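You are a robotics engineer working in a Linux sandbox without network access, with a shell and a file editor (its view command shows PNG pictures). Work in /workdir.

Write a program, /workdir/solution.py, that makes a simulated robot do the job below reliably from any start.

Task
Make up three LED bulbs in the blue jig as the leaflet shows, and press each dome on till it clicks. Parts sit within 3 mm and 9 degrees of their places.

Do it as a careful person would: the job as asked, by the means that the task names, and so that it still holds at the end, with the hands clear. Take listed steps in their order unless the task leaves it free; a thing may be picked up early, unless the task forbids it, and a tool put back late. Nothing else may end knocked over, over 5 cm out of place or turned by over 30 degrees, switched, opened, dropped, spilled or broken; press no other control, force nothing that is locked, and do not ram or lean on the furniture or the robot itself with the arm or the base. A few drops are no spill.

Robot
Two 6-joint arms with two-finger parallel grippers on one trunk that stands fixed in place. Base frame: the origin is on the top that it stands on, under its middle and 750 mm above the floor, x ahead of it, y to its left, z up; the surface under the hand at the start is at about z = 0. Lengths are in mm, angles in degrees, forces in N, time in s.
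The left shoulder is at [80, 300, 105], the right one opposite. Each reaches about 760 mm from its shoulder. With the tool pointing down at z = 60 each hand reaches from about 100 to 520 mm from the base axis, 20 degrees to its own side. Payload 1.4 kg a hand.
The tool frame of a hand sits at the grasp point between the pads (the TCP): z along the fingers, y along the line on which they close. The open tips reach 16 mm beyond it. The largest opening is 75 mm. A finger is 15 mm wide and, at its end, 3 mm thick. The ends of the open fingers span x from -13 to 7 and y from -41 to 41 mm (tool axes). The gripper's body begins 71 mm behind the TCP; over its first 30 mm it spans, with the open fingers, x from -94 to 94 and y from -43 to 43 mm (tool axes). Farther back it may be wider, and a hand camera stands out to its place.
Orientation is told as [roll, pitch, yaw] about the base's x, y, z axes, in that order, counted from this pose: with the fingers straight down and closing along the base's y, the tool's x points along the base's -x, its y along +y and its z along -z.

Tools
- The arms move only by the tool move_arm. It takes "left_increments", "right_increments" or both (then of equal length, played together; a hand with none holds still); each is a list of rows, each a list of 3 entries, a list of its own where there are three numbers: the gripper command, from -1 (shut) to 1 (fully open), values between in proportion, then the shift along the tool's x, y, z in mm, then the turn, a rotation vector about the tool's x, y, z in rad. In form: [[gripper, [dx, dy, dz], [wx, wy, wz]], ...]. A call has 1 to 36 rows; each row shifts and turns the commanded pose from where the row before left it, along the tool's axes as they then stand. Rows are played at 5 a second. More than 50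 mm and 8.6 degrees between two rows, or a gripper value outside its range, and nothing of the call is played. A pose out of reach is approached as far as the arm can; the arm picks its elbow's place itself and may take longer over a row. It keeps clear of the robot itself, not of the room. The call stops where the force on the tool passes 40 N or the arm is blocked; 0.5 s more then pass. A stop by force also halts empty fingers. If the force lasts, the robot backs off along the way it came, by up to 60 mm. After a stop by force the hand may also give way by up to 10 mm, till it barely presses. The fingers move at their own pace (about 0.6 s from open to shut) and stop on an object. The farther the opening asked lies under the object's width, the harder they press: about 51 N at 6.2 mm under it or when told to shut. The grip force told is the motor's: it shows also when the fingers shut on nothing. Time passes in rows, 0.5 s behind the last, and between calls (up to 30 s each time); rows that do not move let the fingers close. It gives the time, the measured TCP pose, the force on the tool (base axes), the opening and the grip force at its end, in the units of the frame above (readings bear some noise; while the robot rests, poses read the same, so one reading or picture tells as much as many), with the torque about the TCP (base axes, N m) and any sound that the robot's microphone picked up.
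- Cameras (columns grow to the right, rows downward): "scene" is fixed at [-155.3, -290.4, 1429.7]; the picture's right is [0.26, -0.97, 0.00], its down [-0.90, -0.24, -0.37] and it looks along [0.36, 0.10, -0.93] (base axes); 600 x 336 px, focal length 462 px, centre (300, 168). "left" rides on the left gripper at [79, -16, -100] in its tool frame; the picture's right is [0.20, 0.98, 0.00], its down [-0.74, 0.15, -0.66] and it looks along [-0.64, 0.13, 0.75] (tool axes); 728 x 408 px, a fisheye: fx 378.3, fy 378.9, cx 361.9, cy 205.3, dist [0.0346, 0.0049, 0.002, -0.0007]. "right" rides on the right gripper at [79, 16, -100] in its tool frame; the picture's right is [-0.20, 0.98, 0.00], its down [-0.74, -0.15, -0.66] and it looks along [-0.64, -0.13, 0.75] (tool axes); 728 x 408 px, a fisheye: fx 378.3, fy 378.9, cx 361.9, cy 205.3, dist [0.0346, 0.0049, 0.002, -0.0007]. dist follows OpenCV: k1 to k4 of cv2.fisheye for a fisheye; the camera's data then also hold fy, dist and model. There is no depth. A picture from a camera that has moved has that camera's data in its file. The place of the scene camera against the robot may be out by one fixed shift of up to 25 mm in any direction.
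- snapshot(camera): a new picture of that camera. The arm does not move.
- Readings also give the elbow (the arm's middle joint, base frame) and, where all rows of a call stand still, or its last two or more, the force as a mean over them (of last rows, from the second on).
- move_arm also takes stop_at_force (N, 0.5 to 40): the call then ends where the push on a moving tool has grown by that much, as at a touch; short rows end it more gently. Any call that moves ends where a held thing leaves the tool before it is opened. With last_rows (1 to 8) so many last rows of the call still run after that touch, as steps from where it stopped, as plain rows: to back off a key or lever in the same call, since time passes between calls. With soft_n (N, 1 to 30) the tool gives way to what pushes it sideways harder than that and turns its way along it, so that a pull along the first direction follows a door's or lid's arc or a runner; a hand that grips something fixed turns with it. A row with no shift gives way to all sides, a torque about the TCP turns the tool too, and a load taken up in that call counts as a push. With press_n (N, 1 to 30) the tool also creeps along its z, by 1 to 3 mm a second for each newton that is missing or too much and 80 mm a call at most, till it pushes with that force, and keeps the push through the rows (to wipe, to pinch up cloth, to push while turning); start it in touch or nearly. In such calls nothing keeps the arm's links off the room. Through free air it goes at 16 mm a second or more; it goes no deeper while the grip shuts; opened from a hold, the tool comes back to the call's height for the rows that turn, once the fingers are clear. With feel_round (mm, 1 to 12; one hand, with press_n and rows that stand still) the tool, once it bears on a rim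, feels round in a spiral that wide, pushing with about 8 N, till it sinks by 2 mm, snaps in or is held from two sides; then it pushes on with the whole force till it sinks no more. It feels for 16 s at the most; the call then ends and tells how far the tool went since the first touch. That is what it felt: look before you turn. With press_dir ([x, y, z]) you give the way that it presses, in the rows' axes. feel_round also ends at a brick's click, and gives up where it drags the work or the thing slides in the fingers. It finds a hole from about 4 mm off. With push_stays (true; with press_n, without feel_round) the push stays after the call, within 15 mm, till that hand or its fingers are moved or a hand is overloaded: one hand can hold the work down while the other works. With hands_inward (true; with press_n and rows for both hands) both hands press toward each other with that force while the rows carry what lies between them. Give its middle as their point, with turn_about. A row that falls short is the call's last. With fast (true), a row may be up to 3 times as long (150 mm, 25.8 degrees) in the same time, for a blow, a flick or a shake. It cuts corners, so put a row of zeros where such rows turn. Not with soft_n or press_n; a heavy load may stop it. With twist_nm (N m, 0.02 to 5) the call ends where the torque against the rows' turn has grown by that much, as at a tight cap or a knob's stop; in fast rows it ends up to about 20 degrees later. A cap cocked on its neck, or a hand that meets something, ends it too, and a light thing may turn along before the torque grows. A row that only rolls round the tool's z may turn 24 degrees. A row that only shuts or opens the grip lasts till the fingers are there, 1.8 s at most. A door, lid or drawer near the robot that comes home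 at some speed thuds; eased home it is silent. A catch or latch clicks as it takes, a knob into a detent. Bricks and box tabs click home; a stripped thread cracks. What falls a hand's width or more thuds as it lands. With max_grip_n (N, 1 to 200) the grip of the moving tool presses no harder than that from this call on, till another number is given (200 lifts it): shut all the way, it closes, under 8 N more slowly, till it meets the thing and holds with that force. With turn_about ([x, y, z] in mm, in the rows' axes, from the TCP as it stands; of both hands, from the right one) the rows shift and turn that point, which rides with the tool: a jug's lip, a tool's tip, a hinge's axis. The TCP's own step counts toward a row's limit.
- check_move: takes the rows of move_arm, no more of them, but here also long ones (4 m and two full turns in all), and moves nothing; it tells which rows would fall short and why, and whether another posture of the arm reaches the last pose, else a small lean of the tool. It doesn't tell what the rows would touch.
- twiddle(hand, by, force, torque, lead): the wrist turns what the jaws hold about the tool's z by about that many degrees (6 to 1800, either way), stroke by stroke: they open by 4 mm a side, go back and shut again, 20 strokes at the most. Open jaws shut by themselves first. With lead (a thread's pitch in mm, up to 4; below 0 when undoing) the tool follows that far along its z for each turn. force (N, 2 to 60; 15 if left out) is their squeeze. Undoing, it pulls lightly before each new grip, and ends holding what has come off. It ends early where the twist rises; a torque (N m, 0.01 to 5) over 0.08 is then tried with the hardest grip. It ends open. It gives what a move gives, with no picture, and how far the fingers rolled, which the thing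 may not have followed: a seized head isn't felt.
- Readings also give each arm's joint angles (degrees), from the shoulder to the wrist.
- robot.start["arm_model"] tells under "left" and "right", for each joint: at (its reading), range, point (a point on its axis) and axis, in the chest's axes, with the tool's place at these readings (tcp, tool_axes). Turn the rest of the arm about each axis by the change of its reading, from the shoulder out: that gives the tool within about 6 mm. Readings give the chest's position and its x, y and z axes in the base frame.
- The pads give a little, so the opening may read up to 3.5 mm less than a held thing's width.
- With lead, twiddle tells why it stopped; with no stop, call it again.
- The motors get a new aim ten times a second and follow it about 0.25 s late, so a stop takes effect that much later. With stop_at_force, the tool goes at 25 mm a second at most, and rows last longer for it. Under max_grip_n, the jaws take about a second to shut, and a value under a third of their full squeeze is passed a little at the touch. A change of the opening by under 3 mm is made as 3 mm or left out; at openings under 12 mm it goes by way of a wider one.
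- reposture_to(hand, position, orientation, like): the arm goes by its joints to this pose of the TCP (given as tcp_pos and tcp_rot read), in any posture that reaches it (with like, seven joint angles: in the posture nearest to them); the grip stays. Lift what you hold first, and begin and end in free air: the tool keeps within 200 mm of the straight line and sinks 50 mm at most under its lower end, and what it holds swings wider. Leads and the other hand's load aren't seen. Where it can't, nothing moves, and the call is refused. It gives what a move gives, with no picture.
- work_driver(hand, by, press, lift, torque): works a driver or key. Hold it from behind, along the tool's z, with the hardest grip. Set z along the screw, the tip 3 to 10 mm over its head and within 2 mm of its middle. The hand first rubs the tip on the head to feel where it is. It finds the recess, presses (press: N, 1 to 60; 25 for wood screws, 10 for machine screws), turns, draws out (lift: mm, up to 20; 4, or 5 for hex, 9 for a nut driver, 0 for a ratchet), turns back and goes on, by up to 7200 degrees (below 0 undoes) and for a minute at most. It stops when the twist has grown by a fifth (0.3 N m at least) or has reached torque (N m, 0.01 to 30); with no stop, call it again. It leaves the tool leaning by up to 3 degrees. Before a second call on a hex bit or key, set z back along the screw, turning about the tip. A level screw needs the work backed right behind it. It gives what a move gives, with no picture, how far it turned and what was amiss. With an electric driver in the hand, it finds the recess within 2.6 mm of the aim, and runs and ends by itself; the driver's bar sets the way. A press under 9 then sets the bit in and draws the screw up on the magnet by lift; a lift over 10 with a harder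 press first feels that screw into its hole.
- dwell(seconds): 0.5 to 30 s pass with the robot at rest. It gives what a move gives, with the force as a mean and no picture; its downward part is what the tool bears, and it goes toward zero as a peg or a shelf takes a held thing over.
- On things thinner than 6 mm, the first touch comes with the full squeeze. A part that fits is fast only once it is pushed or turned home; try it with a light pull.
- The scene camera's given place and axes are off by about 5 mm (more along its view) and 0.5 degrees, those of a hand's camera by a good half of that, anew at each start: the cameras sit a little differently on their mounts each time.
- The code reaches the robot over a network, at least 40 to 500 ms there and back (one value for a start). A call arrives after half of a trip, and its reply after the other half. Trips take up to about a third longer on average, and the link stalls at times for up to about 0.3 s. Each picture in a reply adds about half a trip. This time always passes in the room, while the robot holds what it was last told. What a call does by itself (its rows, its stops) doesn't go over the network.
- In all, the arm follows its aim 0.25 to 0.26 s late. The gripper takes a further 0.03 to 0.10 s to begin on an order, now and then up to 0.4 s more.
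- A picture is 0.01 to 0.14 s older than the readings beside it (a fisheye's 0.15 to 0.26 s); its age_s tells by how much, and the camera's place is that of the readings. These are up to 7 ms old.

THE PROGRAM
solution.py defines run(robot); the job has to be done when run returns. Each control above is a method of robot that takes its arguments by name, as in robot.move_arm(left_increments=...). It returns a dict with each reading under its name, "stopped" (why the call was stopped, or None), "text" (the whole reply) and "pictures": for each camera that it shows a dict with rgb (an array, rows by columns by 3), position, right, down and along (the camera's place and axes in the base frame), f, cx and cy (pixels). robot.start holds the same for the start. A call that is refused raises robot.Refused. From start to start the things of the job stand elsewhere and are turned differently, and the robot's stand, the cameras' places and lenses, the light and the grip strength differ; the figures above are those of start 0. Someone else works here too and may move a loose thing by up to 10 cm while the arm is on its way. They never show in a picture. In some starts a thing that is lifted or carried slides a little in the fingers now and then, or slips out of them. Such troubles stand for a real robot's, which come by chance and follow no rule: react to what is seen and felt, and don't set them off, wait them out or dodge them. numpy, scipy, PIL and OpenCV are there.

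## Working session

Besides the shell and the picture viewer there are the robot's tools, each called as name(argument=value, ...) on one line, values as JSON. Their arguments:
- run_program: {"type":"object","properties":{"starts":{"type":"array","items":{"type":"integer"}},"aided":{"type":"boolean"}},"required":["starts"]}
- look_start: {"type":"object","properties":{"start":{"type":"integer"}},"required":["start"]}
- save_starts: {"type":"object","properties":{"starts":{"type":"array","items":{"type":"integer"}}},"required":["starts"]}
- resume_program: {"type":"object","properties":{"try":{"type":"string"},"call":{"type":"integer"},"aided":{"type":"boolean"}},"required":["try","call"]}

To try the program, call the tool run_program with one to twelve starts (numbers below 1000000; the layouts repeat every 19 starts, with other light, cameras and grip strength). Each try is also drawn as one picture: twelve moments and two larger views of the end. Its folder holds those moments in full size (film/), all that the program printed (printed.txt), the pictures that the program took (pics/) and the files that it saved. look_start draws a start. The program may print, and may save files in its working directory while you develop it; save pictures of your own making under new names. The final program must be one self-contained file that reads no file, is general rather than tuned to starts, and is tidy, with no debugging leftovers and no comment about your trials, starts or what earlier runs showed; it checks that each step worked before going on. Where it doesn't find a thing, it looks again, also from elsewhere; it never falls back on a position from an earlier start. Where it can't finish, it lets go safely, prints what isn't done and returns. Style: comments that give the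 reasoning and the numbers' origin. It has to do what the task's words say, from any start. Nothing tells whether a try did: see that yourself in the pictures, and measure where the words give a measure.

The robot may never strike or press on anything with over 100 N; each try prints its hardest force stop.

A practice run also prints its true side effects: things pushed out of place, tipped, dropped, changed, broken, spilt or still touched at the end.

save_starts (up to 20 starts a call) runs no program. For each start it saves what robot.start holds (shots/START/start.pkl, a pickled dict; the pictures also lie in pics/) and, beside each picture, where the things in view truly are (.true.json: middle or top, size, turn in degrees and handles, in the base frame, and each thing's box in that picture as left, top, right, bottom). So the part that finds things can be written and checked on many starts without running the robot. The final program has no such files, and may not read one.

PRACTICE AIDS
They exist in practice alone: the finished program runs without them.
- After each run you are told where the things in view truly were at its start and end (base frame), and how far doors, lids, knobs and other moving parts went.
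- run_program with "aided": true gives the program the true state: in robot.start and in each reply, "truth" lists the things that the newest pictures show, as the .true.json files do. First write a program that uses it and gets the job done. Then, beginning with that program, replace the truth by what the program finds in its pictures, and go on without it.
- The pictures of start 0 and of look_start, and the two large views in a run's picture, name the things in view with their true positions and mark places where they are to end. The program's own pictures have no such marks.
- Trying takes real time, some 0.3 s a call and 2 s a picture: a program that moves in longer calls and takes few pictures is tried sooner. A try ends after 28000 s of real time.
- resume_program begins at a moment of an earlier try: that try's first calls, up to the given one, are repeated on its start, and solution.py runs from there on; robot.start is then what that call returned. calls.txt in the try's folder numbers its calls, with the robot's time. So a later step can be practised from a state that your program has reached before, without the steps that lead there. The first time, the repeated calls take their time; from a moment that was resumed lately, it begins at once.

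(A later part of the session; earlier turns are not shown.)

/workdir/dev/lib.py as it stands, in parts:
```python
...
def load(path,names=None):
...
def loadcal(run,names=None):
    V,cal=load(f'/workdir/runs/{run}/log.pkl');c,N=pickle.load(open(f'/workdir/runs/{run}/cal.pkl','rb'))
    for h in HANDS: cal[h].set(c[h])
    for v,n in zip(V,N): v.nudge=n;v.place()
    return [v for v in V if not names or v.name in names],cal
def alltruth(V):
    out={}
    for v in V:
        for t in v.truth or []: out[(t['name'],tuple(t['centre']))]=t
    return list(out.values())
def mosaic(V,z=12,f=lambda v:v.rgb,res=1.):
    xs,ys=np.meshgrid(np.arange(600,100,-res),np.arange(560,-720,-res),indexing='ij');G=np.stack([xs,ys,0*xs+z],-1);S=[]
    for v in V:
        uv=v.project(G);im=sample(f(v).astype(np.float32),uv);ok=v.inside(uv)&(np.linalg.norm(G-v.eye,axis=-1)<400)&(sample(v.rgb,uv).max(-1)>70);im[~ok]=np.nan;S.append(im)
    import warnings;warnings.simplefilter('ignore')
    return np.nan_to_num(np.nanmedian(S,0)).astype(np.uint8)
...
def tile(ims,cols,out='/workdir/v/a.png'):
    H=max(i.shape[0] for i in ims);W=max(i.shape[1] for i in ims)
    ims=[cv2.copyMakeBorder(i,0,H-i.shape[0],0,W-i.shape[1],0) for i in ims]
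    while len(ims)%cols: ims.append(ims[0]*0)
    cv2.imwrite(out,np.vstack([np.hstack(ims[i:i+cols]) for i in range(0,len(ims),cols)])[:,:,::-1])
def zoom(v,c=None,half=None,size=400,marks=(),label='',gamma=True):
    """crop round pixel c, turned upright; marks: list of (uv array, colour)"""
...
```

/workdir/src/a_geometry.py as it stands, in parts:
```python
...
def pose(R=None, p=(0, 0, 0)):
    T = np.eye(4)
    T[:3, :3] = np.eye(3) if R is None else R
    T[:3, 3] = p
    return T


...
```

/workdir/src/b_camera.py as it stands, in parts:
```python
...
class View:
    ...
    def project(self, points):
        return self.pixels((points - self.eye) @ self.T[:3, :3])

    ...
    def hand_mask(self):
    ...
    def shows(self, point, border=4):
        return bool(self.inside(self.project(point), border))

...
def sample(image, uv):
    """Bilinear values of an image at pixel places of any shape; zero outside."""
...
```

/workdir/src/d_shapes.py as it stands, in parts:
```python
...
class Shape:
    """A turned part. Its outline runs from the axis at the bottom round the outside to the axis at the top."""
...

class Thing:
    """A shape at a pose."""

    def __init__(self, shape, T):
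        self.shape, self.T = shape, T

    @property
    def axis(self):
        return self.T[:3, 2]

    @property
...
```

```bash
cd /workdir; cat src/c_calibrate.py; cat src/f_arm.py; cat dev/hooks.py dev/e1.py
```

```text
# -------------------------------------------------------- self-calibration
# The readings are off by some degrees at each joint. The board's grain is a plane of known height, so the
# right calibration is the one that makes all pictures of it agree. Merged into one map, the grain then tells
# where the camera is for every later picture.

GRAIN_STEP = 0.8  # mm per pixel of the top views, about what the cameras resolve from 250 mm
PATCH = 16        # half the side of a patch of grain, in those pixels
READING_NOISE = np.array([0.35] * 3 + [0.08] * 3)  # mm and degrees that no calibration explains


class Grain:
    """Fine contrast of the wood as seen from straight above, how well each spot is seen, and the corner in pixels."""

    def __init__(self, detail, weight, corner):
        self.detail, self.weight, self.corner = detail, weight, corner
        self.whole = cv2.blur((weight > 0).astype(np.float32), (2 * PATCH + 1,) * 2) > 0.95

    def places(self, pixels):
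        xy = GRAIN_STEP * (self.corner + np.asarray(pixels, float).reshape(-1, 2))
        return np.c_[xy, np.full(len(xy), BOARD_TOP)]


def grain_of(view):
    size = 704
    ahead = view.eye + 170 * level(bearing(view.T[:3, 2]))
    corner = np.round(ahead[:2] / GRAIN_STEP).astype(int) - size // 2
    coarse = np.arange(1.5, size, 4)
    grid = np.stack(np.broadcast_arrays(GRAIN_STEP * (corner[0] + coarse[None]), GRAIN_STEP * (corner[1] + coarse[:, None]), BOARD_TOP), -1)
    uv = cv2.resize(view.project(grid).astype(np.float32), (size, size))
    distance = cv2.resize(np.linalg.norm(grid - view.eye, axis=-1).astype(np.float32), (size, size))
    footprint = distance ** 2 / float(view.eye[2] - BOARD_TOP) / float(view.focal[0])  # mm of board per pixel
    wood = cv2.erode((wood_mask(view.rgb) & (view.hand_mask() == 0)).astype(np.uint8), np.ones((7, 7), np.uint8))
    mask = ((sample(wood, uv) > 0) & (footprint < 2.2) & view.inside(uv)).astype(np.float32)
    mask[:4] = mask[-4:] = mask[:, :4] = mask[:, -4:] = 0
    light = np.log(sample(cv2.GaussianBlur(view.rgb.astype(np.float32).mean(-1), (0, 0), 0.5), uv) + 5)
    # Shadows move with the arms; only the fine detail belongs to the wood.
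    detail = (light - cv2.GaussianBlur(light * mask, (0, 0), 6) / (cv2.GaussianBlur(mask, (0, 0), 6) + 1e-3)) * mask
    return Grain(cv2.GaussianBlur(np.clip(detail, -0.14, 0.14), (0, 0), 0.8), mask / (0.5 + footprint) ** 3, corner)


def merged_grain(views):
    grains = [grain_of(view) for view in views]
    corner = np.min([g.corner for g in grains], 0)
    width, height = np.max([g.corner + len(g.detail) for g in grains], 0) - corner
    detail, weight = np.zeros((2, height, width), np.float32)
    for g in grains:
        x, y = g.corner - corner
        area = np.s_[y:y + len(g.detail), x:x + len(g.detail)]
        detail[area] += g.detail * g.weight
        weight[area] += g.weight
    return Grain(detail / (weight + 1e-6), weight, corner)


def spot_matches(grains):
    """Like-looking spots in pairs of top views that may be tens of millimetres out."""
    sift, found = cv2.SIFT_create(nfeatures=900, contrastThreshold=0.01, edgeThreshold=14), []
    for g in grains:
        picture = np.clip(128 + 900 * g.detail, 0, 255).astype(np.uint8)
        spots = {k.pt: k.size for k in sift.detect(picture, cv2.erode((g.weight > 0).astype(np.uint8), np.ones((9, 9), np.uint8)))}
        spots, words = sift.compute(picture, [cv2.KeyPoint(x, y, max(size, 4.0), 0) for (x, y), size in spots.items()])
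        found.append((g.places([k.pt for k in spots]), unit(np.sqrt(words))) if len(spots) > 9 else None)
    for i, j in zip(*np.triu_indices(len(grains), 1)):
        if found[i] is None or found[j] is None:
            continue
        (a, words_a), (b, words_b) = found[i], found[j]
        unlike = 2 - 2 * words_a @ words_b.T + 9 * (np.linalg.norm(a[:, None] - b, axis=-1) > 100)
        order = np.argsort(unlike, 1)[:, :2]
        best, second = np.take_along_axis(unlike, order, 1).T
        keep = (best < 0.65 * second) & (best < 1)
        a, b = a[keep], b[order[keep, 0]]
        if len(a) >= 8:
            _, agree = cv2.estimateAffine2D(a[:, :2].copy(), b[:, :2].copy(), ransacReprojThreshold=3.0)
            if agree is not None and agree.sum() >= 8:
                agree = agree.ravel() > 0
                yield i, j, a[agree], b[agree], np.tile(np.eye(2), (agree.sum(), 1, 1))


def patch_spots(grain, count):
    spots = cv2.goodFeaturesToTrack(grain.detail, count, 0.02, 18, mask=grain.whole.astype(np.uint8), blockSize=15)
    return [] if spots is None else spots[:, 0].astype(int)


def patch_matches(grain, spots, other, reach):
    """Patches found again within `reach` pixels: both places, and a matrix that scales their misfit to its noise."""
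    here, there, trust, edge = [], [], [], PATCH + reach
    for x, y in spots:
        u, v = (x, y) + grain.corner - other.corner
        if min(x, y, u, v) < edge or u >= other.whole.shape[1] - edge or v >= len(other.whole) - edge or not other.whole[v, u]:
            continue
        score = cv2.matchTemplate(other.detail[v - edge:v + edge + 1, u - edge:u + edge + 1],
                                  grain.detail[y - PATCH:y + PATCH + 1, x - PATCH:x + PATCH + 1], cv2.TM_CCOEFF_NORMED)
        _, best, _, (m, n) = cv2.minMaxLoc(score)
        if best < 0.6 or min(m, n) == 0 or max(m, n) == 2 * reach:
            continue
        # The summit's curvature says how sure the match is: much less so along the grain than across it.
        s = score[n - 1:n + 2, m - 1:m + 2].astype(float)
        skew = (s[0, 2] + s[2, 0] - s[0, 0] - s[2, 2]) / 4
        curve = np.array([[2 * best - s[1, 0] - s[1, 2], skew], [skew, 2 * best - s[0, 1] - s[2, 1]]])
        if np.linalg.det(curve) > 1e-9:
            rest = np.linalg.solve(curve, [s[1, 2] - s[1, 0], s[2, 1] - s[0, 1]]) / 2
            if abs(rest).max() < 1.5:
                here.append([x, y])
                there.append(np.array([u + m, v + n]) - reach + rest)
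                trust.append(5 * np.linalg.cholesky(curve / (1.05 - best)).T)
    return grain.places(here), other.places(there), np.reshape(trust, (-1, 2, 2))


def ground_slopes(view, points):
    """How the places on the board that a view sees move when its camera is nudged."""
    arm = points - view.eye
    flatten = np.eye(3)[:2] - (arm[:, :2] / arm[:, 2:])[:, :, None] * EZ
    return np.concatenate([flatten, np.radians(np.cross(arm[:, None], flatten))], 2)


def normal_equations(misfit, slopes, trust, scale):
    """One Gauss-Newton step's terms with Cauchy weights, and the misfits in units of their noise."""
    r, J = np.einsum("nij,nj->ni", trust, misfit[:, :2]), trust @ slopes
    size = np.linalg.norm(r, axis=1)
    weighted = J / (scale ** 2 + size ** 2)[:, None, None]
    return np.einsum("nia,nib->ab", weighted, J), np.einsum("nia,ni->a", weighted, r), size


def adjust(views, calibrations, matches, scales):
    """Fits the calibrations and each view's nudge to the matches; returns how many good matches each view has."""
    matches = [(i, j, views[i].project(a), views[j].project(b), trust) for i, j, a, b, trust in matches if len(a) >= 3]
    count, size = len(views), len(Calibration.SPREAD)
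    prior = np.r_[np.tile(READING_NOISE, count), np.tile(Calibration.SPREAD, 2)] ** -2.0
    for scale in scales:
        H, g, good = np.zeros((6 * count, 6 * count)), np.zeros(6 * count), np.zeros(count, int)
        for i, j, uv_a, uv_b, trust in matches:
            a, b = views[i].on_plane(uv_a, BOARD_TOP), views[j].on_plane(uv_b, BOARD_TOP)
            # Slopes taken at the common place, or shrinking the whole scene would pass for a better fit.
            slopes = np.concatenate([ground_slopes(views[i], (a + b) / 2), -ground_slopes(views[j], (a + b) / 2)], 2)
            pair_H, pair_g, misfit = normal_equations(a - b, slopes, trust, scale)
            both = np.r_[6 * i:6 * i + 6, 6 * j:6 * j + 6]
            H[np.ix_(both, both)] += pair_H
            g[both] += pair_g
            good[[i, j]] += np.sum(misfit < 1.5)
        chain = np.eye(6 * count, len(prior))
        for h, calibration in enumerate(calibrations):
            values = calibration.values
            for k in range(size):
                calibration.set(values + 0.01 * np.eye(size)[k])
                for i, view in enumerate(views):
                    if view.calibration is calibration:
                        moved = nudged(calibration.tool(view.q) @ calibration.mount, view.nudge)
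                        chain[6 * i:6 * i + 6, 6 * count + size * h + k] = nudge_from(view.T, moved) / 0.01
            calibration.set(values)
        x = np.concatenate([view.nudge for view in views] + [c.values - c.EXPECTED for c in calibrations])
        x -= np.linalg.solve(chain.T @ H @ chain + np.diag(prior), chain.T @ g + prior * x)
        for calibration, values in zip(calibrations, x[6 * count:].reshape(2, -1)):
            calibration.set(values + calibration.EXPECTED)
        for view, nudge in zip(views, x[:6 * count].reshape(-1, 6)):
            view.nudge = nudge
            view.place()
    return good


def calibrate(views, calibrations):
    """Calibrates both arms on these pictures; returns how many good matches each picture has."""
    good = adjust(views, calibrations, spot_matches([grain_of(view) for view in views]), (20, 10, 5, 3, 2))
    for reach in (8, 4):
        grains = [grain_of(view) for view in views]
        spots = [patch_spots(grain, 90) for grain in grains]
        good = adjust(views, calibrations, [(i, j, *patch_matches(grains[i], spots[i], grains[j], reach))
                                            for i, j in zip(*np.triu_indices(len(views), 1))], (4, 2, 1))
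    return good


def localise(view, board_grain):
    """Nudges a new view till its grain lies on the map; without enough grain it stays where the readings put it."""
    prior = (3 * READING_NOISE) ** -2.0
    for reach in (8, 3):
        grain = grain_of(view)
        here, there, trust = patch_matches(grain, patch_spots(grain, 150), board_grain, reach)
        if len(here) < 8:
            return
        uv = view.project(here)
        for scale in (8, 4, 2, 1):
            H, g, _ = normal_equations(view.on_plane(uv, BOARD_TOP) - there, ground_slopes(view, there), trust, scale)
            view.nudge = view.nudge - np.linalg.solve(H + np.diag(prior), g + prior * view.nudge)
            view.place()

# ------------------------------------------------------------------ motion

FRICTION_LAG = np.array([0.2, 0.57, 0.5, 0.37, 0.42, 0.42])  # degrees by which a moving joint trails its command
GEAR_PLAY = np.array([0.15, 0.02, 0.03, 0.04, 0.04, 0.04])   # degrees by which a link trails its motor
FULL_GAP = 75.0


class Mishap(Exception):
    """A step did not go as planned; the job looks again and tries anew."""


class Arm:
    """Moves one arm in true coordinates: calibration, friction and gear play are allowed for here."""

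    def __init__(self, robot, hand):
        self.robot, self.hand = robot, hand
        self.calibration = Calibration(hand, robot.start)
        self.lead, self.play, self.correction = np.zeros(6), np.zeros(6), pose()
        self.command = read_pose(robot.start, hand)
        self.q = joints_for(hand, self.command)
        self.opening = FULL_GAP
        self.take(robot.start)

    def take(self, reply):
        q = joints_for(self.hand, read_pose(reply, self.hand))
        q = self.q if q is None else q
        self.play = np.clip(self.play - (q - self.q), -GEAR_PLAY, GEAR_PLAY)
        self.q, self.reply, self.gap = q, reply, reply[self.hand + "_finger_gap"]

    @property
    def tool(self):
        return self.correction @ self.calibration.tool(self.q + self.play)

    def joints(self, T):
        return self.calibration.joints(inverse(self.correction) @ T)

    def send(self, commands, **options):
        """Plays commanded joint angles, one a row. Returns why the robot stopped short, if it did."""
        rows, at = [], self.command
        for q in commands:
            goal = forward(self.hand, q)
            distance, degrees = apart(at, goal)
            parts = int(max(distance / 48, degrees / 8.3)) + 1
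            for T in [blend(at, goal, k / parts) for k in range(1, parts + 1)]:
                step, at = inverse(at) @ T, T
                rows.append([2 * self.opening / FULL_GAP - 1, step[:3, 3].tolist(), rotvec(step[:3, :3]).tolist()])
        for first in range(0, len(rows), 36):
            try:
                self.take(self.robot.move_arm(**{self.hand + "_increments": rows[first:first + 36]}, **options))
                trouble = self.reply["stopped"] or next((key for key in self.reply if "out of reach" in key), None)
            except self.robot.Refused as refusal:
                trouble = str(refusal)
            if trouble:
                self.command, self.lead = forward(self.hand, self.q), np.zeros(6)
                return trouble
        self.command = at
        return None

    def follow(self, path, rest=1):
        """Moves freely through joint angles, with each command led by what friction will hold it back."""
        commands, before, play = [], self.q + self.play, self.play
        for q in path:
            self.lead = np.clip(self.lead + 6 * (q - before), -FRICTION_LAG, FRICTION_LAG)
            play, before = np.clip(play - 3 * (q - before), -GEAR_PLAY, GEAR_PLAY), q
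            commands.append(q - play + self.lead)
        trouble = self.send(commands + commands[-1:] * rest)
        # Increments count from a command that cannot be read; at rest in free air it is the reading plus the lead.
        self.command = forward(self.hand, self.q + self.lead)
        if trouble:
            raise Mishap(trouble)

    def line(self, T, pace):
        """Joint angles along the straight way to T, `pace` mm a row."""
        distance, degrees = apart(self.tool, T)
        count = int(max(distance, 5 * degrees) / pace) + 1
        path = [self.joints(blend(self.tool, T, k / count)) for k in range(1, count + 1)]
        if min(map(joint_room, path)) < 0:
            raise Mishap("out of reach")
        return path

    def go(self, T, pace=15.0, within=None):
        """Straight to T; with `within` (mm), what is left over is made good."""
        self.follow(self.line(T, pace))
        for _ in range(3 if within else 0):
            if apart(self.tool, T)[0] < within:
                break
            self.follow(self.line(T, pace))

    def swing(self, stations, pace=35.0):
        """Through these joint angles by even turns of all joints, starting and ending gently."""
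        self.correction = pose()
        stations = np.array([self.q + self.play] + list(stations))
        poses = [forward(self.hand, q) for q in stations]
        lengths = [max(apart(A, B)[0], 5 * apart(A, B)[1], 5 * abs(b - a).max(), 1e-3)
                   for A, B, a, b in zip(poses, poses[1:], stations, stations[1:])]
        along = np.r_[0, np.cumsum(lengths)]
        speeds = np.r_[0.3, 0.7, np.ones(int(along[-1] / pace)), 0.7, 0.3]
        self.follow(np.array([np.interp(np.cumsum(speeds) / speeds.sum() * along[-1], along, q) for q in stations.T]).T)

    def grip(self, opening, force=200):
        self.opening = opening
        self.send([joints_for(self.hand, self.command)] * 5, max_grip_n=force)

    def look(self, board_grain=None):
        picture = self.robot.snapshot(camera=self.hand)["pictures"][self.hand]
        # The camera's given place is a second reading of the joints, with noise of its own.
        again = joints_for(self.hand, camera_pose(picture) @ inverse(self.calibration.given_mount))
        view = View(picture, self.calibration, (self.q if again is None else (self.q + again) / 2) + self.play, self.gap)
        if board_grain is not None:
            localise(view, board_grain)
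            self.correction = view.T @ inverse(self.calibration.tool(self.q + self.play) @ self.calibration.mount)
        return view


# ---- development hooks
import pickle
np.set_printoptions(precision=2,suppress=True,linewidth=200)
VIEWS=[];LOG=[]
_look=Arm.look
def _l(self,*a,**k):
    v=_look(self,*a,**k);v.name=getattr(self,'tag','');v.index=len(VIEWS);VIEWS.append(v);return v
Arm.look=_l
def dump(**extra):
    pickle.dump(dict(views=[dict(rgb=v.rgb,hand=v.hand,q=v.q,gap=v.gap,nudge=v.nudge,name=v.name,T=v.T,focal=v.focal,centre=v.centre,dist=v.dist) for v in VIEWS],
        cal={v.hand:(v.calibration.values,v.calibration.given_mount) for v in VIEWS},log=LOG,**extra),open('views.pkl','wb'))
BOTH=[(330,0,150,0,8),(210,-10,140,-5,0),(240,0,140,80,0),(330,50,130,60,12),(240,110,140,-75,0),(190,170,140,30,3),(250,260,150,50,7),(340,230,160,20,15),(370,190,135,-40,14),(300,150,115,10,25),(370,40,150,-65,12)]
OUT=[(350,-180,150,-20,10),(230,-220,140,-50,3),(240,-130,140,60,0)]
def survey(arms):
    V=[]
    for a in arms[::-1]:
        s=INWARD[a.hand];a.tag='survey'
        for x,y,z,h,l in (OUT if s>0 else [])+BOTH:
            q=a.joints(tool_pose([x,s*(y-300),z],s*h,l))
            if joint_room(q)<2: print('skip',a.hand,x,y);continue
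            try: a.swing([q])
            except Mishap as e: print('mishap',x,y,e)
            V.append(a.look())
        a.swing([a.joints(tool_pose([260,-s*310,180],0,14))])
    print(calibrate(V,[a.calibration for a in arms]))
    for a in arms: print(a.calibration.values)
    return V
def run(robot):
    L,R=arms=[Arm(robot,h) for h in HANDS];V=survey(arms);G=merged_grain(V)
    L.swing([L.joints(tool_pose([250,130,205],-74,35))]);L.tag='hand'
    for h,l in((0,0),(45,0),(90,0),(-45,0)):
        R.swing([R.joints(tool_pose([300,-70,100],h,l))])
        for g in(75,0):
            R.grip(g);R.tag='own';R.look(G);LOG.append(('hand',len(VIEWS),R.tool,R.gap));L.look(G)
    R.grip(75);dump()
```

```bash
cd /workdir; cat dev/lib.py; cat dev/t8.py; cat dev/prof.py; ls runs/006_start1 runs/010_start0; python3 -c "
import json
for t in json.load(open('shots/1/pics/000_scene.true.json')): print(t)" | head -50
```

```text
import glob,pickle,sys,time
for _f in sorted(glob.glob('/workdir/src/*.py')): exec(compile(open(_f).read(),_f,'exec'))
np.set_printoptions(precision=2,suppress=True,linewidth=200)
PLAY=np.array([.15,.02,.03,.04,.04,.04])
def load(path,names=None):
    import re,os
    L=pickle.load(open(path,'rb'));st=pickle.load(open('/workdir/shots/%d/start.pkl'%int(re.search(r'start(\d+)',path).group(1)),'rb'))
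    cal={h:Calibration(h,st) for h in HANDS};V=[];prev={}
    for e in L:
        h=e['cam'];q=(joints_for(h,read_pose(e['read'],h))+joints_for(h,camera_pose(e['pic'])@inverse(cal[h].given_mount)))/2
        q0,p0=prev.get(h,(q,0));p=np.clip(p0-(q-q0),-PLAY,PLAY);prev[h]=(q,p)
        if names and e['name'] not in names: continue
        v=View(e['pic'],cal[h],q+p,e['read'][h+'_finger_gap']);v.name=e['name'];v.truth=e['truth'];V.append(v)
    return V,cal
def loadcal(run,names=None):
    V,cal=load(f'/workdir/runs/{run}/log.pkl');c,N=pickle.load(open(f'/workdir/runs/{run}/cal.pkl','rb'))
    for h in HANDS: cal[h].set(c[h])
    for v,n in zip(V,N): v.nudge=n;v.place()
    return [v for v in V if not names or v.name in names],cal
def alltruth(V):
    out={}
    for v in V:
        for t in v.truth or []: out[(t['name'],tuple(t['centre']))]=t
    return list(out.values())
def mosaic(V,z=12,f=lambda v:v.rgb,res=1.):
    xs,ys=np.meshgrid(np.arange(600,100,-res),np.arange(560,-720,-res),indexing='ij');G=np.stack([xs,ys,0*xs+z],-1);S=[]
    for v in V:
        uv=v.project(G);im=sample(f(v).astype(np.float32),uv);ok=v.inside(uv)&(np.linalg.norm(G-v.eye,axis=-1)<400)&(sample(v.rgb,uv).max(-1)>70);im[~ok]=np.nan;S.append(im)
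    import warnings;warnings.simplefilter('ignore')
    return np.nan_to_num(np.nanmedian(S,0)).astype(np.uint8)
def views_of(run):
    D=pickle.load(open(f'/workdir/runs/{run}/views.pkl','rb'));cal={}
    for h,(x,m) in D['cal'].items():
        c=cal[h]=Calibration.__new__(Calibration);c.hand=h;c.given_mount=m;c.set(x)
    V=[]
    for i,d in enumerate(D['views']):
        v=View(dict(rgb=d['rgb'],f=d['focal'][0],fy=d['focal'][1],cx=d['centre'][0],cy=d['centre'][1],dist=d['dist']),cal[d['hand']],d['q'],d['gap']);v.nudge=d['nudge'];v.place();v.name=d['name'];v.index=i;V.append(v)
    return V,cal,D
def tile(ims,cols,out='/workdir/v/a.png'):
    H=max(i.shape[0] for i in ims);W=max(i.shape[1] for i in ims)
    ims=[cv2.copyMakeBorder(i,0,H-i.shape[0],0,W-i.shape[1],0) for i in ims]
    while len(ims)%cols: ims.append(ims[0]*0)
    cv2.imwrite(out,np.vstack([np.hstack(ims[i:i+cols]) for i in range(0,len(ims),cols)])[:,:,::-1])
def zoom(v,c=None,half=None,size=400,marks=(),label='',gamma=True):
    """crop round pixel c, turned upright; marks: list of (uv array, colour)"""
    if c is None: k=size/728;M=np.array([[-k,0,727*k],[0,-k,407*k]]);sz=(size,int(408*k))
    else: k=size/(2*half);M=np.array([[-k,0,size/2+k*c[0]],[0,-k,size/2+k*c[1]]]);sz=(size,size)
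    im=cv2.warpAffine(v.rgb if k>=1 else cv2.GaussianBlur(v.rgb,(0,0),.4/k),M,sz,flags=cv2.INTER_CUBIC)
    if gamma: g=np.log(0.5)/np.log(max(np.mean(im[im>0]) if im.any() else 99,5)/255);im=(255*(im/255.)**min(g,1)).astype(np.uint8)
    for uv,col in marks:
        for p in np.reshape(uv,(-1,2))@M[:,:2].T+M[:,2]:
            if np.isfinite(p).all() and abs(p).max()<5000: cv2.circle(im,tuple(np.round(p*16).astype(int).tolist()),14,col,-1,cv2.LINE_AA,4)
    cv2.putText(im,str(label),(4,16),0,.5,(255,0,0),1,cv2.LINE_AA);return im
exec(open('/workdir/dev/lib.py').read())
def jac(h,q):
    T=forward(h,q);return np.array([np.r_[(forward(h,q+1e-3*e)[:3,3]-T[:3,3])/1000,rotvec(forward(h,q+1e-3*e)[:3,:3]@T[:3,:3].T)]/np.radians(1e-3) for e in np.eye(6)]).T
X=[];Y=[]
for s in [1,2,5,6,8,13,16,17]:
    L=pickle.load(open(f'runs/006_start{s}/log.pkl','rb'))
    for e in L:
        h=e['cam']
        if h=='right' and e['name']=='survey':
            q=joints_for(h,read_pose(e['read'],h));c=joints_for(h,pose(e['cmd'][h][1],e['cmd'][h][0]))
            X.append(np.radians(c-q));Y.append(jac(h,q).T@np.r_[e['read'][h+'_contact_force'],e['read'][h+'_torque']])
X=np.array(X);Y=np.array(Y)
for j in range(6):
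    k=np.polyfit(X[:,j],Y[:,j],1);print(j,k,np.corrcoef(X[:,j],Y[:,j])[0,1],Y[:,j].std())
# noise of the readings
for s in (2,16):
  L=pickle.load(open(f'runs/006_start{s}/log.pkl','rb'))
  for e in L:
    if e['name']=='grip' and e['cam']=='right': print(e['read']['right_tcp_pos'],e['read']['right_tcp_rot'],e['pic']['position'],e['read']['right_joint angles'],forward('right',np.array(e['read']['right_joint angles'])[[0,1,3,4,5,6]])[:3,3],e['read']['left_tcp_pos'])
exec(open('/workdir/dev/lib.py').read())
def refine(shape,items,fixed=(),its=(4,3,2.5,2,1.5,1.5,1.5),zfree=0,sig=1.):
    """items: list of (Thing, views, others); optimises the outline and the things' xy"""
    O0=shape.outline.copy();b0=np.array(shape.ball or (0,0),float);n=len(O0)*2+2;x=np.zeros(n)
    for reach in its:
        N=n+3*len(items);H=np.zeros((N,N));g=np.zeros(N);res=[]
        for m,(t,views,others) in enumerate(items):
            t.shape=shape
            for tr in traces(t,views,others):
                off,s=tr.edges(reach);L=apply(inverse(t.T),tr.points);rz=np.c_[np.hypot(L[:,0],L[:,1]),L[:,2]];sl=tr.slopes[:,:3]@t.T[:3,:3]
                dr=(sl[:,:2]*L[:,:2]).sum(1)/(rz[:,0]+1e-9);dz=sl[:,2];J=np.zeros((len(off),N));J[:,n+3*m:n+3*m+3]=tr.slopes[:,:3];done=np.zeros(len(off),bool);O=shape.outline
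                for k in shape.rings:
                    q=np.linalg.norm(rz-O[k],axis=1)<1e-4;J[q,2*k]=dr[q];J[q,2*k+1]=dz[q];done|=q
                for k in shape.walls:
                    d=O[k+1]-O[k];u=(rz-O[k])@d/(d@d);q=(np.linalg.norm(rz-O[k]-u[:,None]*d,axis=1)<1e-4)&~done&(u>0)&(u<1)
                    J[q,2*k]=(dr*(1-u))[q];J[q,2*k+1]=(dz*(1-u))[q];J[q,2*k+2]=(dr*u)[q];J[q,2*k+3]=(dz*u)[q];done|=q
                if shape.ball: q=~done;J[q,n-2]=dz[q];J[q,n-1]=(sl*unit(L-shape.ball[0]*EZ)).sum(1)[q]
                w=s**2/((reach/3)**2+off**2);H+=J.T*w@J;g+=J.T@(w*off);res+=list(off[s>.4])
        pr=np.r_[np.full(n,sig**-2.),np.tile([.1,.1,.1 if zfree else 1e6],len(items))]
        for k in fixed: pr[k]=1e7
        d=np.linalg.solve(H+np.diag(pr),g-pr*np.r_[x,np.zeros(N-n)])*1.5;x+=d[:n]
        for m,(t,_,_) in enumerate(items): t.T=shifted(t.T,d[n+3*m:n+3*m+3])
        shape=Shape(shape.name,O0+x[:-2].reshape(-1,2),shape.rings,shape.walls,tuple(b0+x[-2:]) if shape.ball else None)
    for t,_,_ in items: t.shape=shape
    print(shape.name,np.round(shape.outline,1).tolist(),shape.ball,'mad',np.median(np.abs(res)),[t.T[:3,3] for t,_,_ in items]);return shape
def near(V,t,d=260): return [v for v in V if np.linalg.norm(v.eye-t.middle)<d and v.shows(t.middle)]
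def show(t,v,size=380,others=()):
    tr=Trace(t,v,others);return zoom(v,v.project(t.middle),1.15*np.hypot(t.shape.radius,t.shape.height/2)*378/np.linalg.norm(t.middle-v.eye),size,[(tr.uv,(255,0,0))],getattr(v,'index',''))
runs/006_start1:
cal.pkl
calls.txt
film
film.png
free.pkl
log.pkl
m.pkl
pics
printed.txt
solution.py

runs/010_start0:
calls.txt
film
film.png
pics
printed.txt
solution.py
views.pkl
time_s
things
```

View /workdir/start0/pics/000_scene.png

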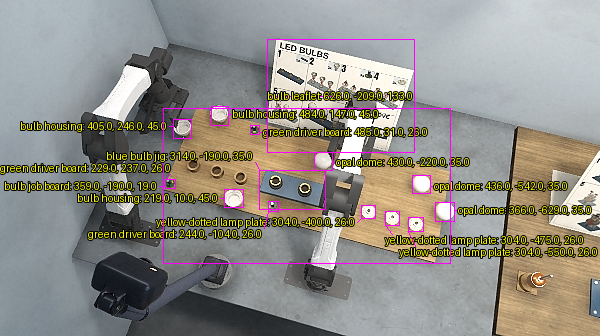

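```bash
cd /workdir; python3 - <<'E'
exec(open('/workdir/dev/lib.py').read())
import json
print(json.dumps(json.load(open('shots/1/pics/000_scene.true.json'))['things'][:4])[:1500])
ims=[]
for r in ['006_start1','006_start2','006_start8']:
    V,cal=loadcal(r); print(r,[v.name for v in V])
    V=[v for v in V if v.name=='survey']
    m=mosaic(V,res=1.3);ims.append(m)
tile(ims,1)
E
```

```text
[{"name": "bulb housing", "centre": [234.0, 149.0, 45.0], "size": [56.0, 56.0, 66.0], "yaw": 82.0, "tilt": 0, "foot_top_z": [12.0, 78.0], "box": [212, 159, 236, 184]}, {"name": "green driver board", "centre": [341.0, -63.0, 26.0], "size": [31.0, 31.0, 27.0], "yaw": 9.0, "tilt": 0, "foot_top_z": [12.0, 39.0], "box": [317, 176, 329, 187]}, {"name": "yellow-dotted lamp plate", "centre": [254.0, -300.0, 26.0], "size": [44.0, 42.0, 12.0], "yaw": -90.0, "tilt": 0, "foot_top_z": [20.0, 32.0]}, {"name": "bulb housing", "centre": [339.0, 406.0, 20.0], "size": [56.0, 56.0, 66.0], "yaw": -168.0, "tilt": 74, "foot_top_z": [-20.0, 59.0], "box": [151, 91, 179, 114]}]
006_start1 ['survey', 'survey', 'survey', 'survey', 'survey', 'survey', 'survey', 'survey', 'survey', 'survey', 'survey', 'survey', 'survey', 'survey', 'survey', 'grip', 'grip', 'grip', 'grip', 'survey', 'survey', 'survey', 'survey', 'survey', 'survey', 'survey', 'survey', 'survey', 'survey', 'survey', 'survey', 'survey', 'survey', 'survey', 'grip', 'grip', 'grip', 'grip']
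006_start2 ['survey', 'survey', 'survey', 'survey', 'survey', 'survey', 'survey', 'survey', 'survey', 'survey', 'survey', 'survey', 'survey', 'survey', 'survey', 'grip', 'grip', 'grip', 'grip', 'survey', 'survey', 'survey', 'survey', 'survey', 'survey', 'survey', 'survey', 'survey', 'survey', 'survey', 'survey', 'survey', 'survey', 'survey', 'grip', 'grip', 'grip', 'grip']
006_start8 ['survey', 'survey', 'survey', 'survey', 'survey', 'survey', 'survey', 'survey', 'survey', 'survey', 'survey', 'survey', 'survey', 'survey', 'survey', 'grip', 'grip', 'grip', 'grip', 'survey', 'survey', 'survey', 'survey', 'survey', 'survey', 'survey', 'survey', 'survey', 'survey', 'survey', 'survey', 'survey', 'survey', 'survey', 'grip', 'grip', 'grip', 'grip']
```

View /workdir/v/a.png

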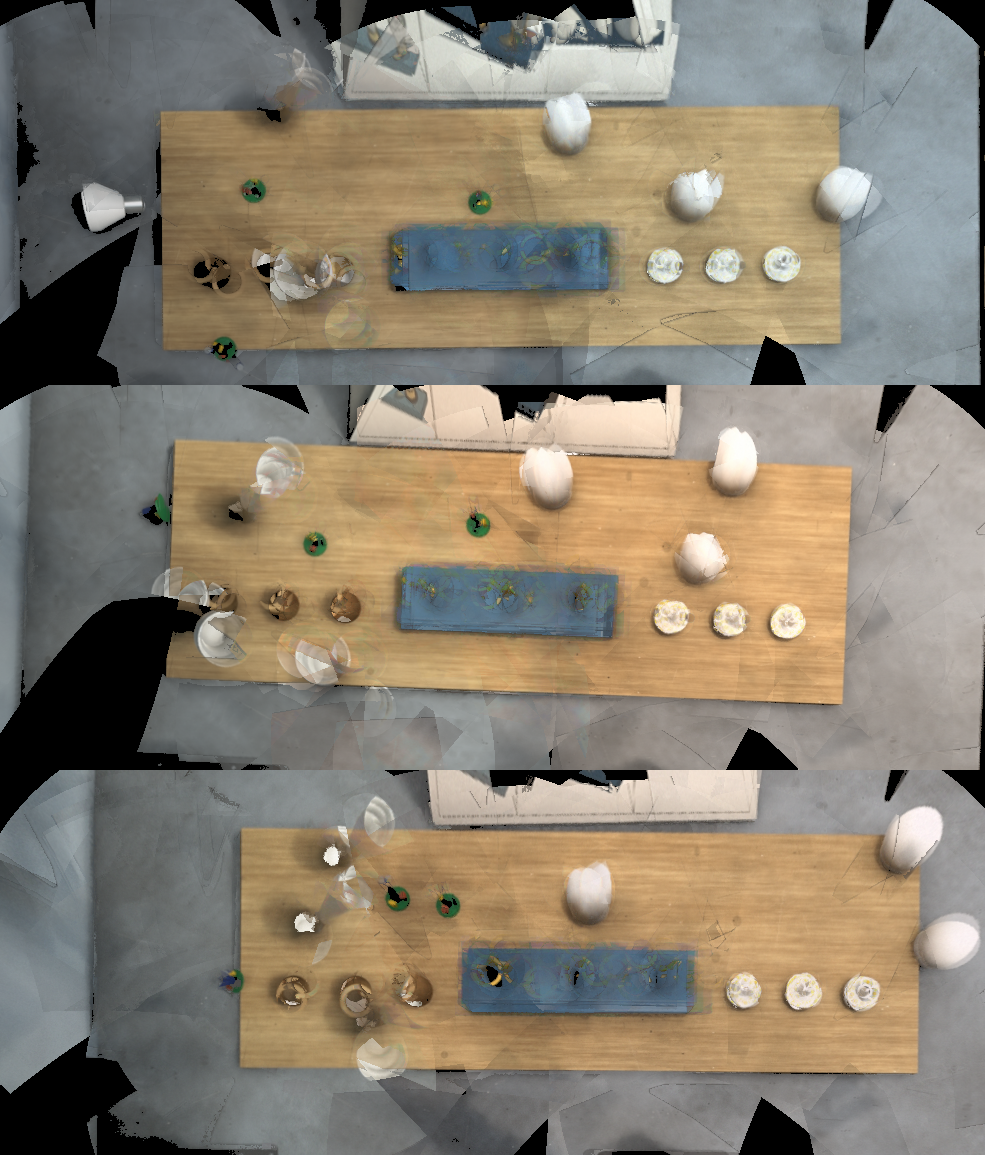

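```bash
cd /workdir; python3 - <<'E'
import re
s=open('src/d_shapes.py').read()
s=s.replace('''class Thing:
    """A shape at a pose."""
''','''# Outlines as (radius, height) in mm, measured from close pictures of the parts.
HOUSING = Shape("housing", [(0, 0), (11, 0), (11, 24), (13.6, 24), (27.7, 56), (27.7, 66), (26.5, 66), (26, 60.5), (23.4, 60.6),
                            (22.5, 53), (18.6, 53), (16.2, 39.5), (0, 39)], [1, 3, 5, 6, 8, 9, 10, 11], [1, 3, 4])
DRIVER = Shape("driver board", [(0, 0), (15.6, 0), (15.6, 1.2), (4.8, 1.6), (4.8, 27.3), (0, 27.3)], [2, 4], [3])
PLATE = Shape("lamp plate", [(0, 0), (22, 0), (22, 1.4), (8.9, 1.8), (9, 11.7), (5.5, 11.9), (5.5, 0.5), (0, 0.5)], [2, 4, 5], [3])
DOME = Shape("dome", [(0, 0), (25, 0), (25, 3.8), (0, 3.8)], [1], [], ball=(18.2, 28.4))
HOLDER = Shape("holder", [(0, 0), (21.8, 0), (21.9, 7.5), (16.4, 8.3), (16.4, 26), (14, 26), (11.4, 24.5), (11.5, 8), (0, 8)],
               [1, 2, 3, 4, 6], [1, 3])
CUP = Shape("cup", [(0, 0), (19, 0), (19, 25), (15, 25), (15, 3), (0, 3)], [2, 3], [1])
PEDESTAL = Shape("pedestal", [(0, 0), (13, 0), (13, 8), (0, 8)], [2], [1])
PARTS = (HOUSING, DRIVER, PLATE, DOME)  # in the leaflet's order


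class Thing:
    """A shape at a pose."""
''')
open('src/d_shapes.py','w').write(s)
E
cat > /tmp/t.py <<'E'
exec(open('/workdir/dev/lib.py').read())
V,cal=loadcal('006_start2');T=alltruth(V)
for t in T:
    if 'driver' in t['name'] or 'housing' in t['name'] or 'jig' in t['name']: print({k:v for k,v in t.items() if k!='box'})
S=[v for v in V if v.name=='survey']
ims=[]
for p in ([395,352,14],[290,180,25],[355,152,22]):
    p=np.array(p,float);W=sorted([v for v in S if v.shows(p,20) and sample(v.hand_mask(),v.project(p))==0],key=lambda v:np.linalg.norm(v.eye-p))[:4]
    for v in W: ims.append(zoom(v,v.project(p),40*378/np.linalg.norm(v.eye-p),250))
    while len(ims)%4: ims.append(ims[0]*0)
tile(ims,4)
E
python3 /tmp/t.py
```

```text
{'name': 'bulb housing', 'centre': [418.0, 254.0, 45.0], 'size': [56.0, 56.0, 66.0], 'yaw': 48.0, 'tilt': 0, 'foot_top_z': [12.0, 78.0]}
{'name': 'green driver board', 'centre': [417.0, -48.0, 26.0], 'size': [31.0, 31.0, 27.0], 'yaw': 34.0, 'tilt': 0, 'foot_top_z': [12.0, 39.0]}
{'name': 'bulb housing', 'centre': [221.0, 131.0, 45.0], 'size': [56.0, 56.0, 66.0], 'yaw': -58.0, 'tilt': 0, 'foot_top_z': [12.0, 78.0]}
{'name': 'green driver board', 'centre': [384.0, 163.0, 26.0], 'size': [31.0, 31.0, 27.0], 'yaw': 160.0, 'tilt': 0, 'foot_top_z': [12.0, 39.0]}
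{'name': 'bulb housing', 'centre': [276.0, 310.0, 45.0], 'size': [56.0, 56.0, 66.0], 'yaw': 51.0, 'tilt': 0, 'foot_top_z': [12.0, 78.0]}
{'name': 'green driver board', 'centre': [422.0, 375.0, 9.0], 'size': [31.0, 31.0, 27.0], 'yaw': 33.0, 'tilt': 113, 'foot_top_z': [-15.0, 34.0]}
{'name': 'blue bulb jig', 'centre': [314.0, -90.0, 35.0], 'size': [280.0, 75.0, 46.0], 'yaw': -90.0, 'tilt': 0, 'foot_top_z': [12.0, 58.0]}
```

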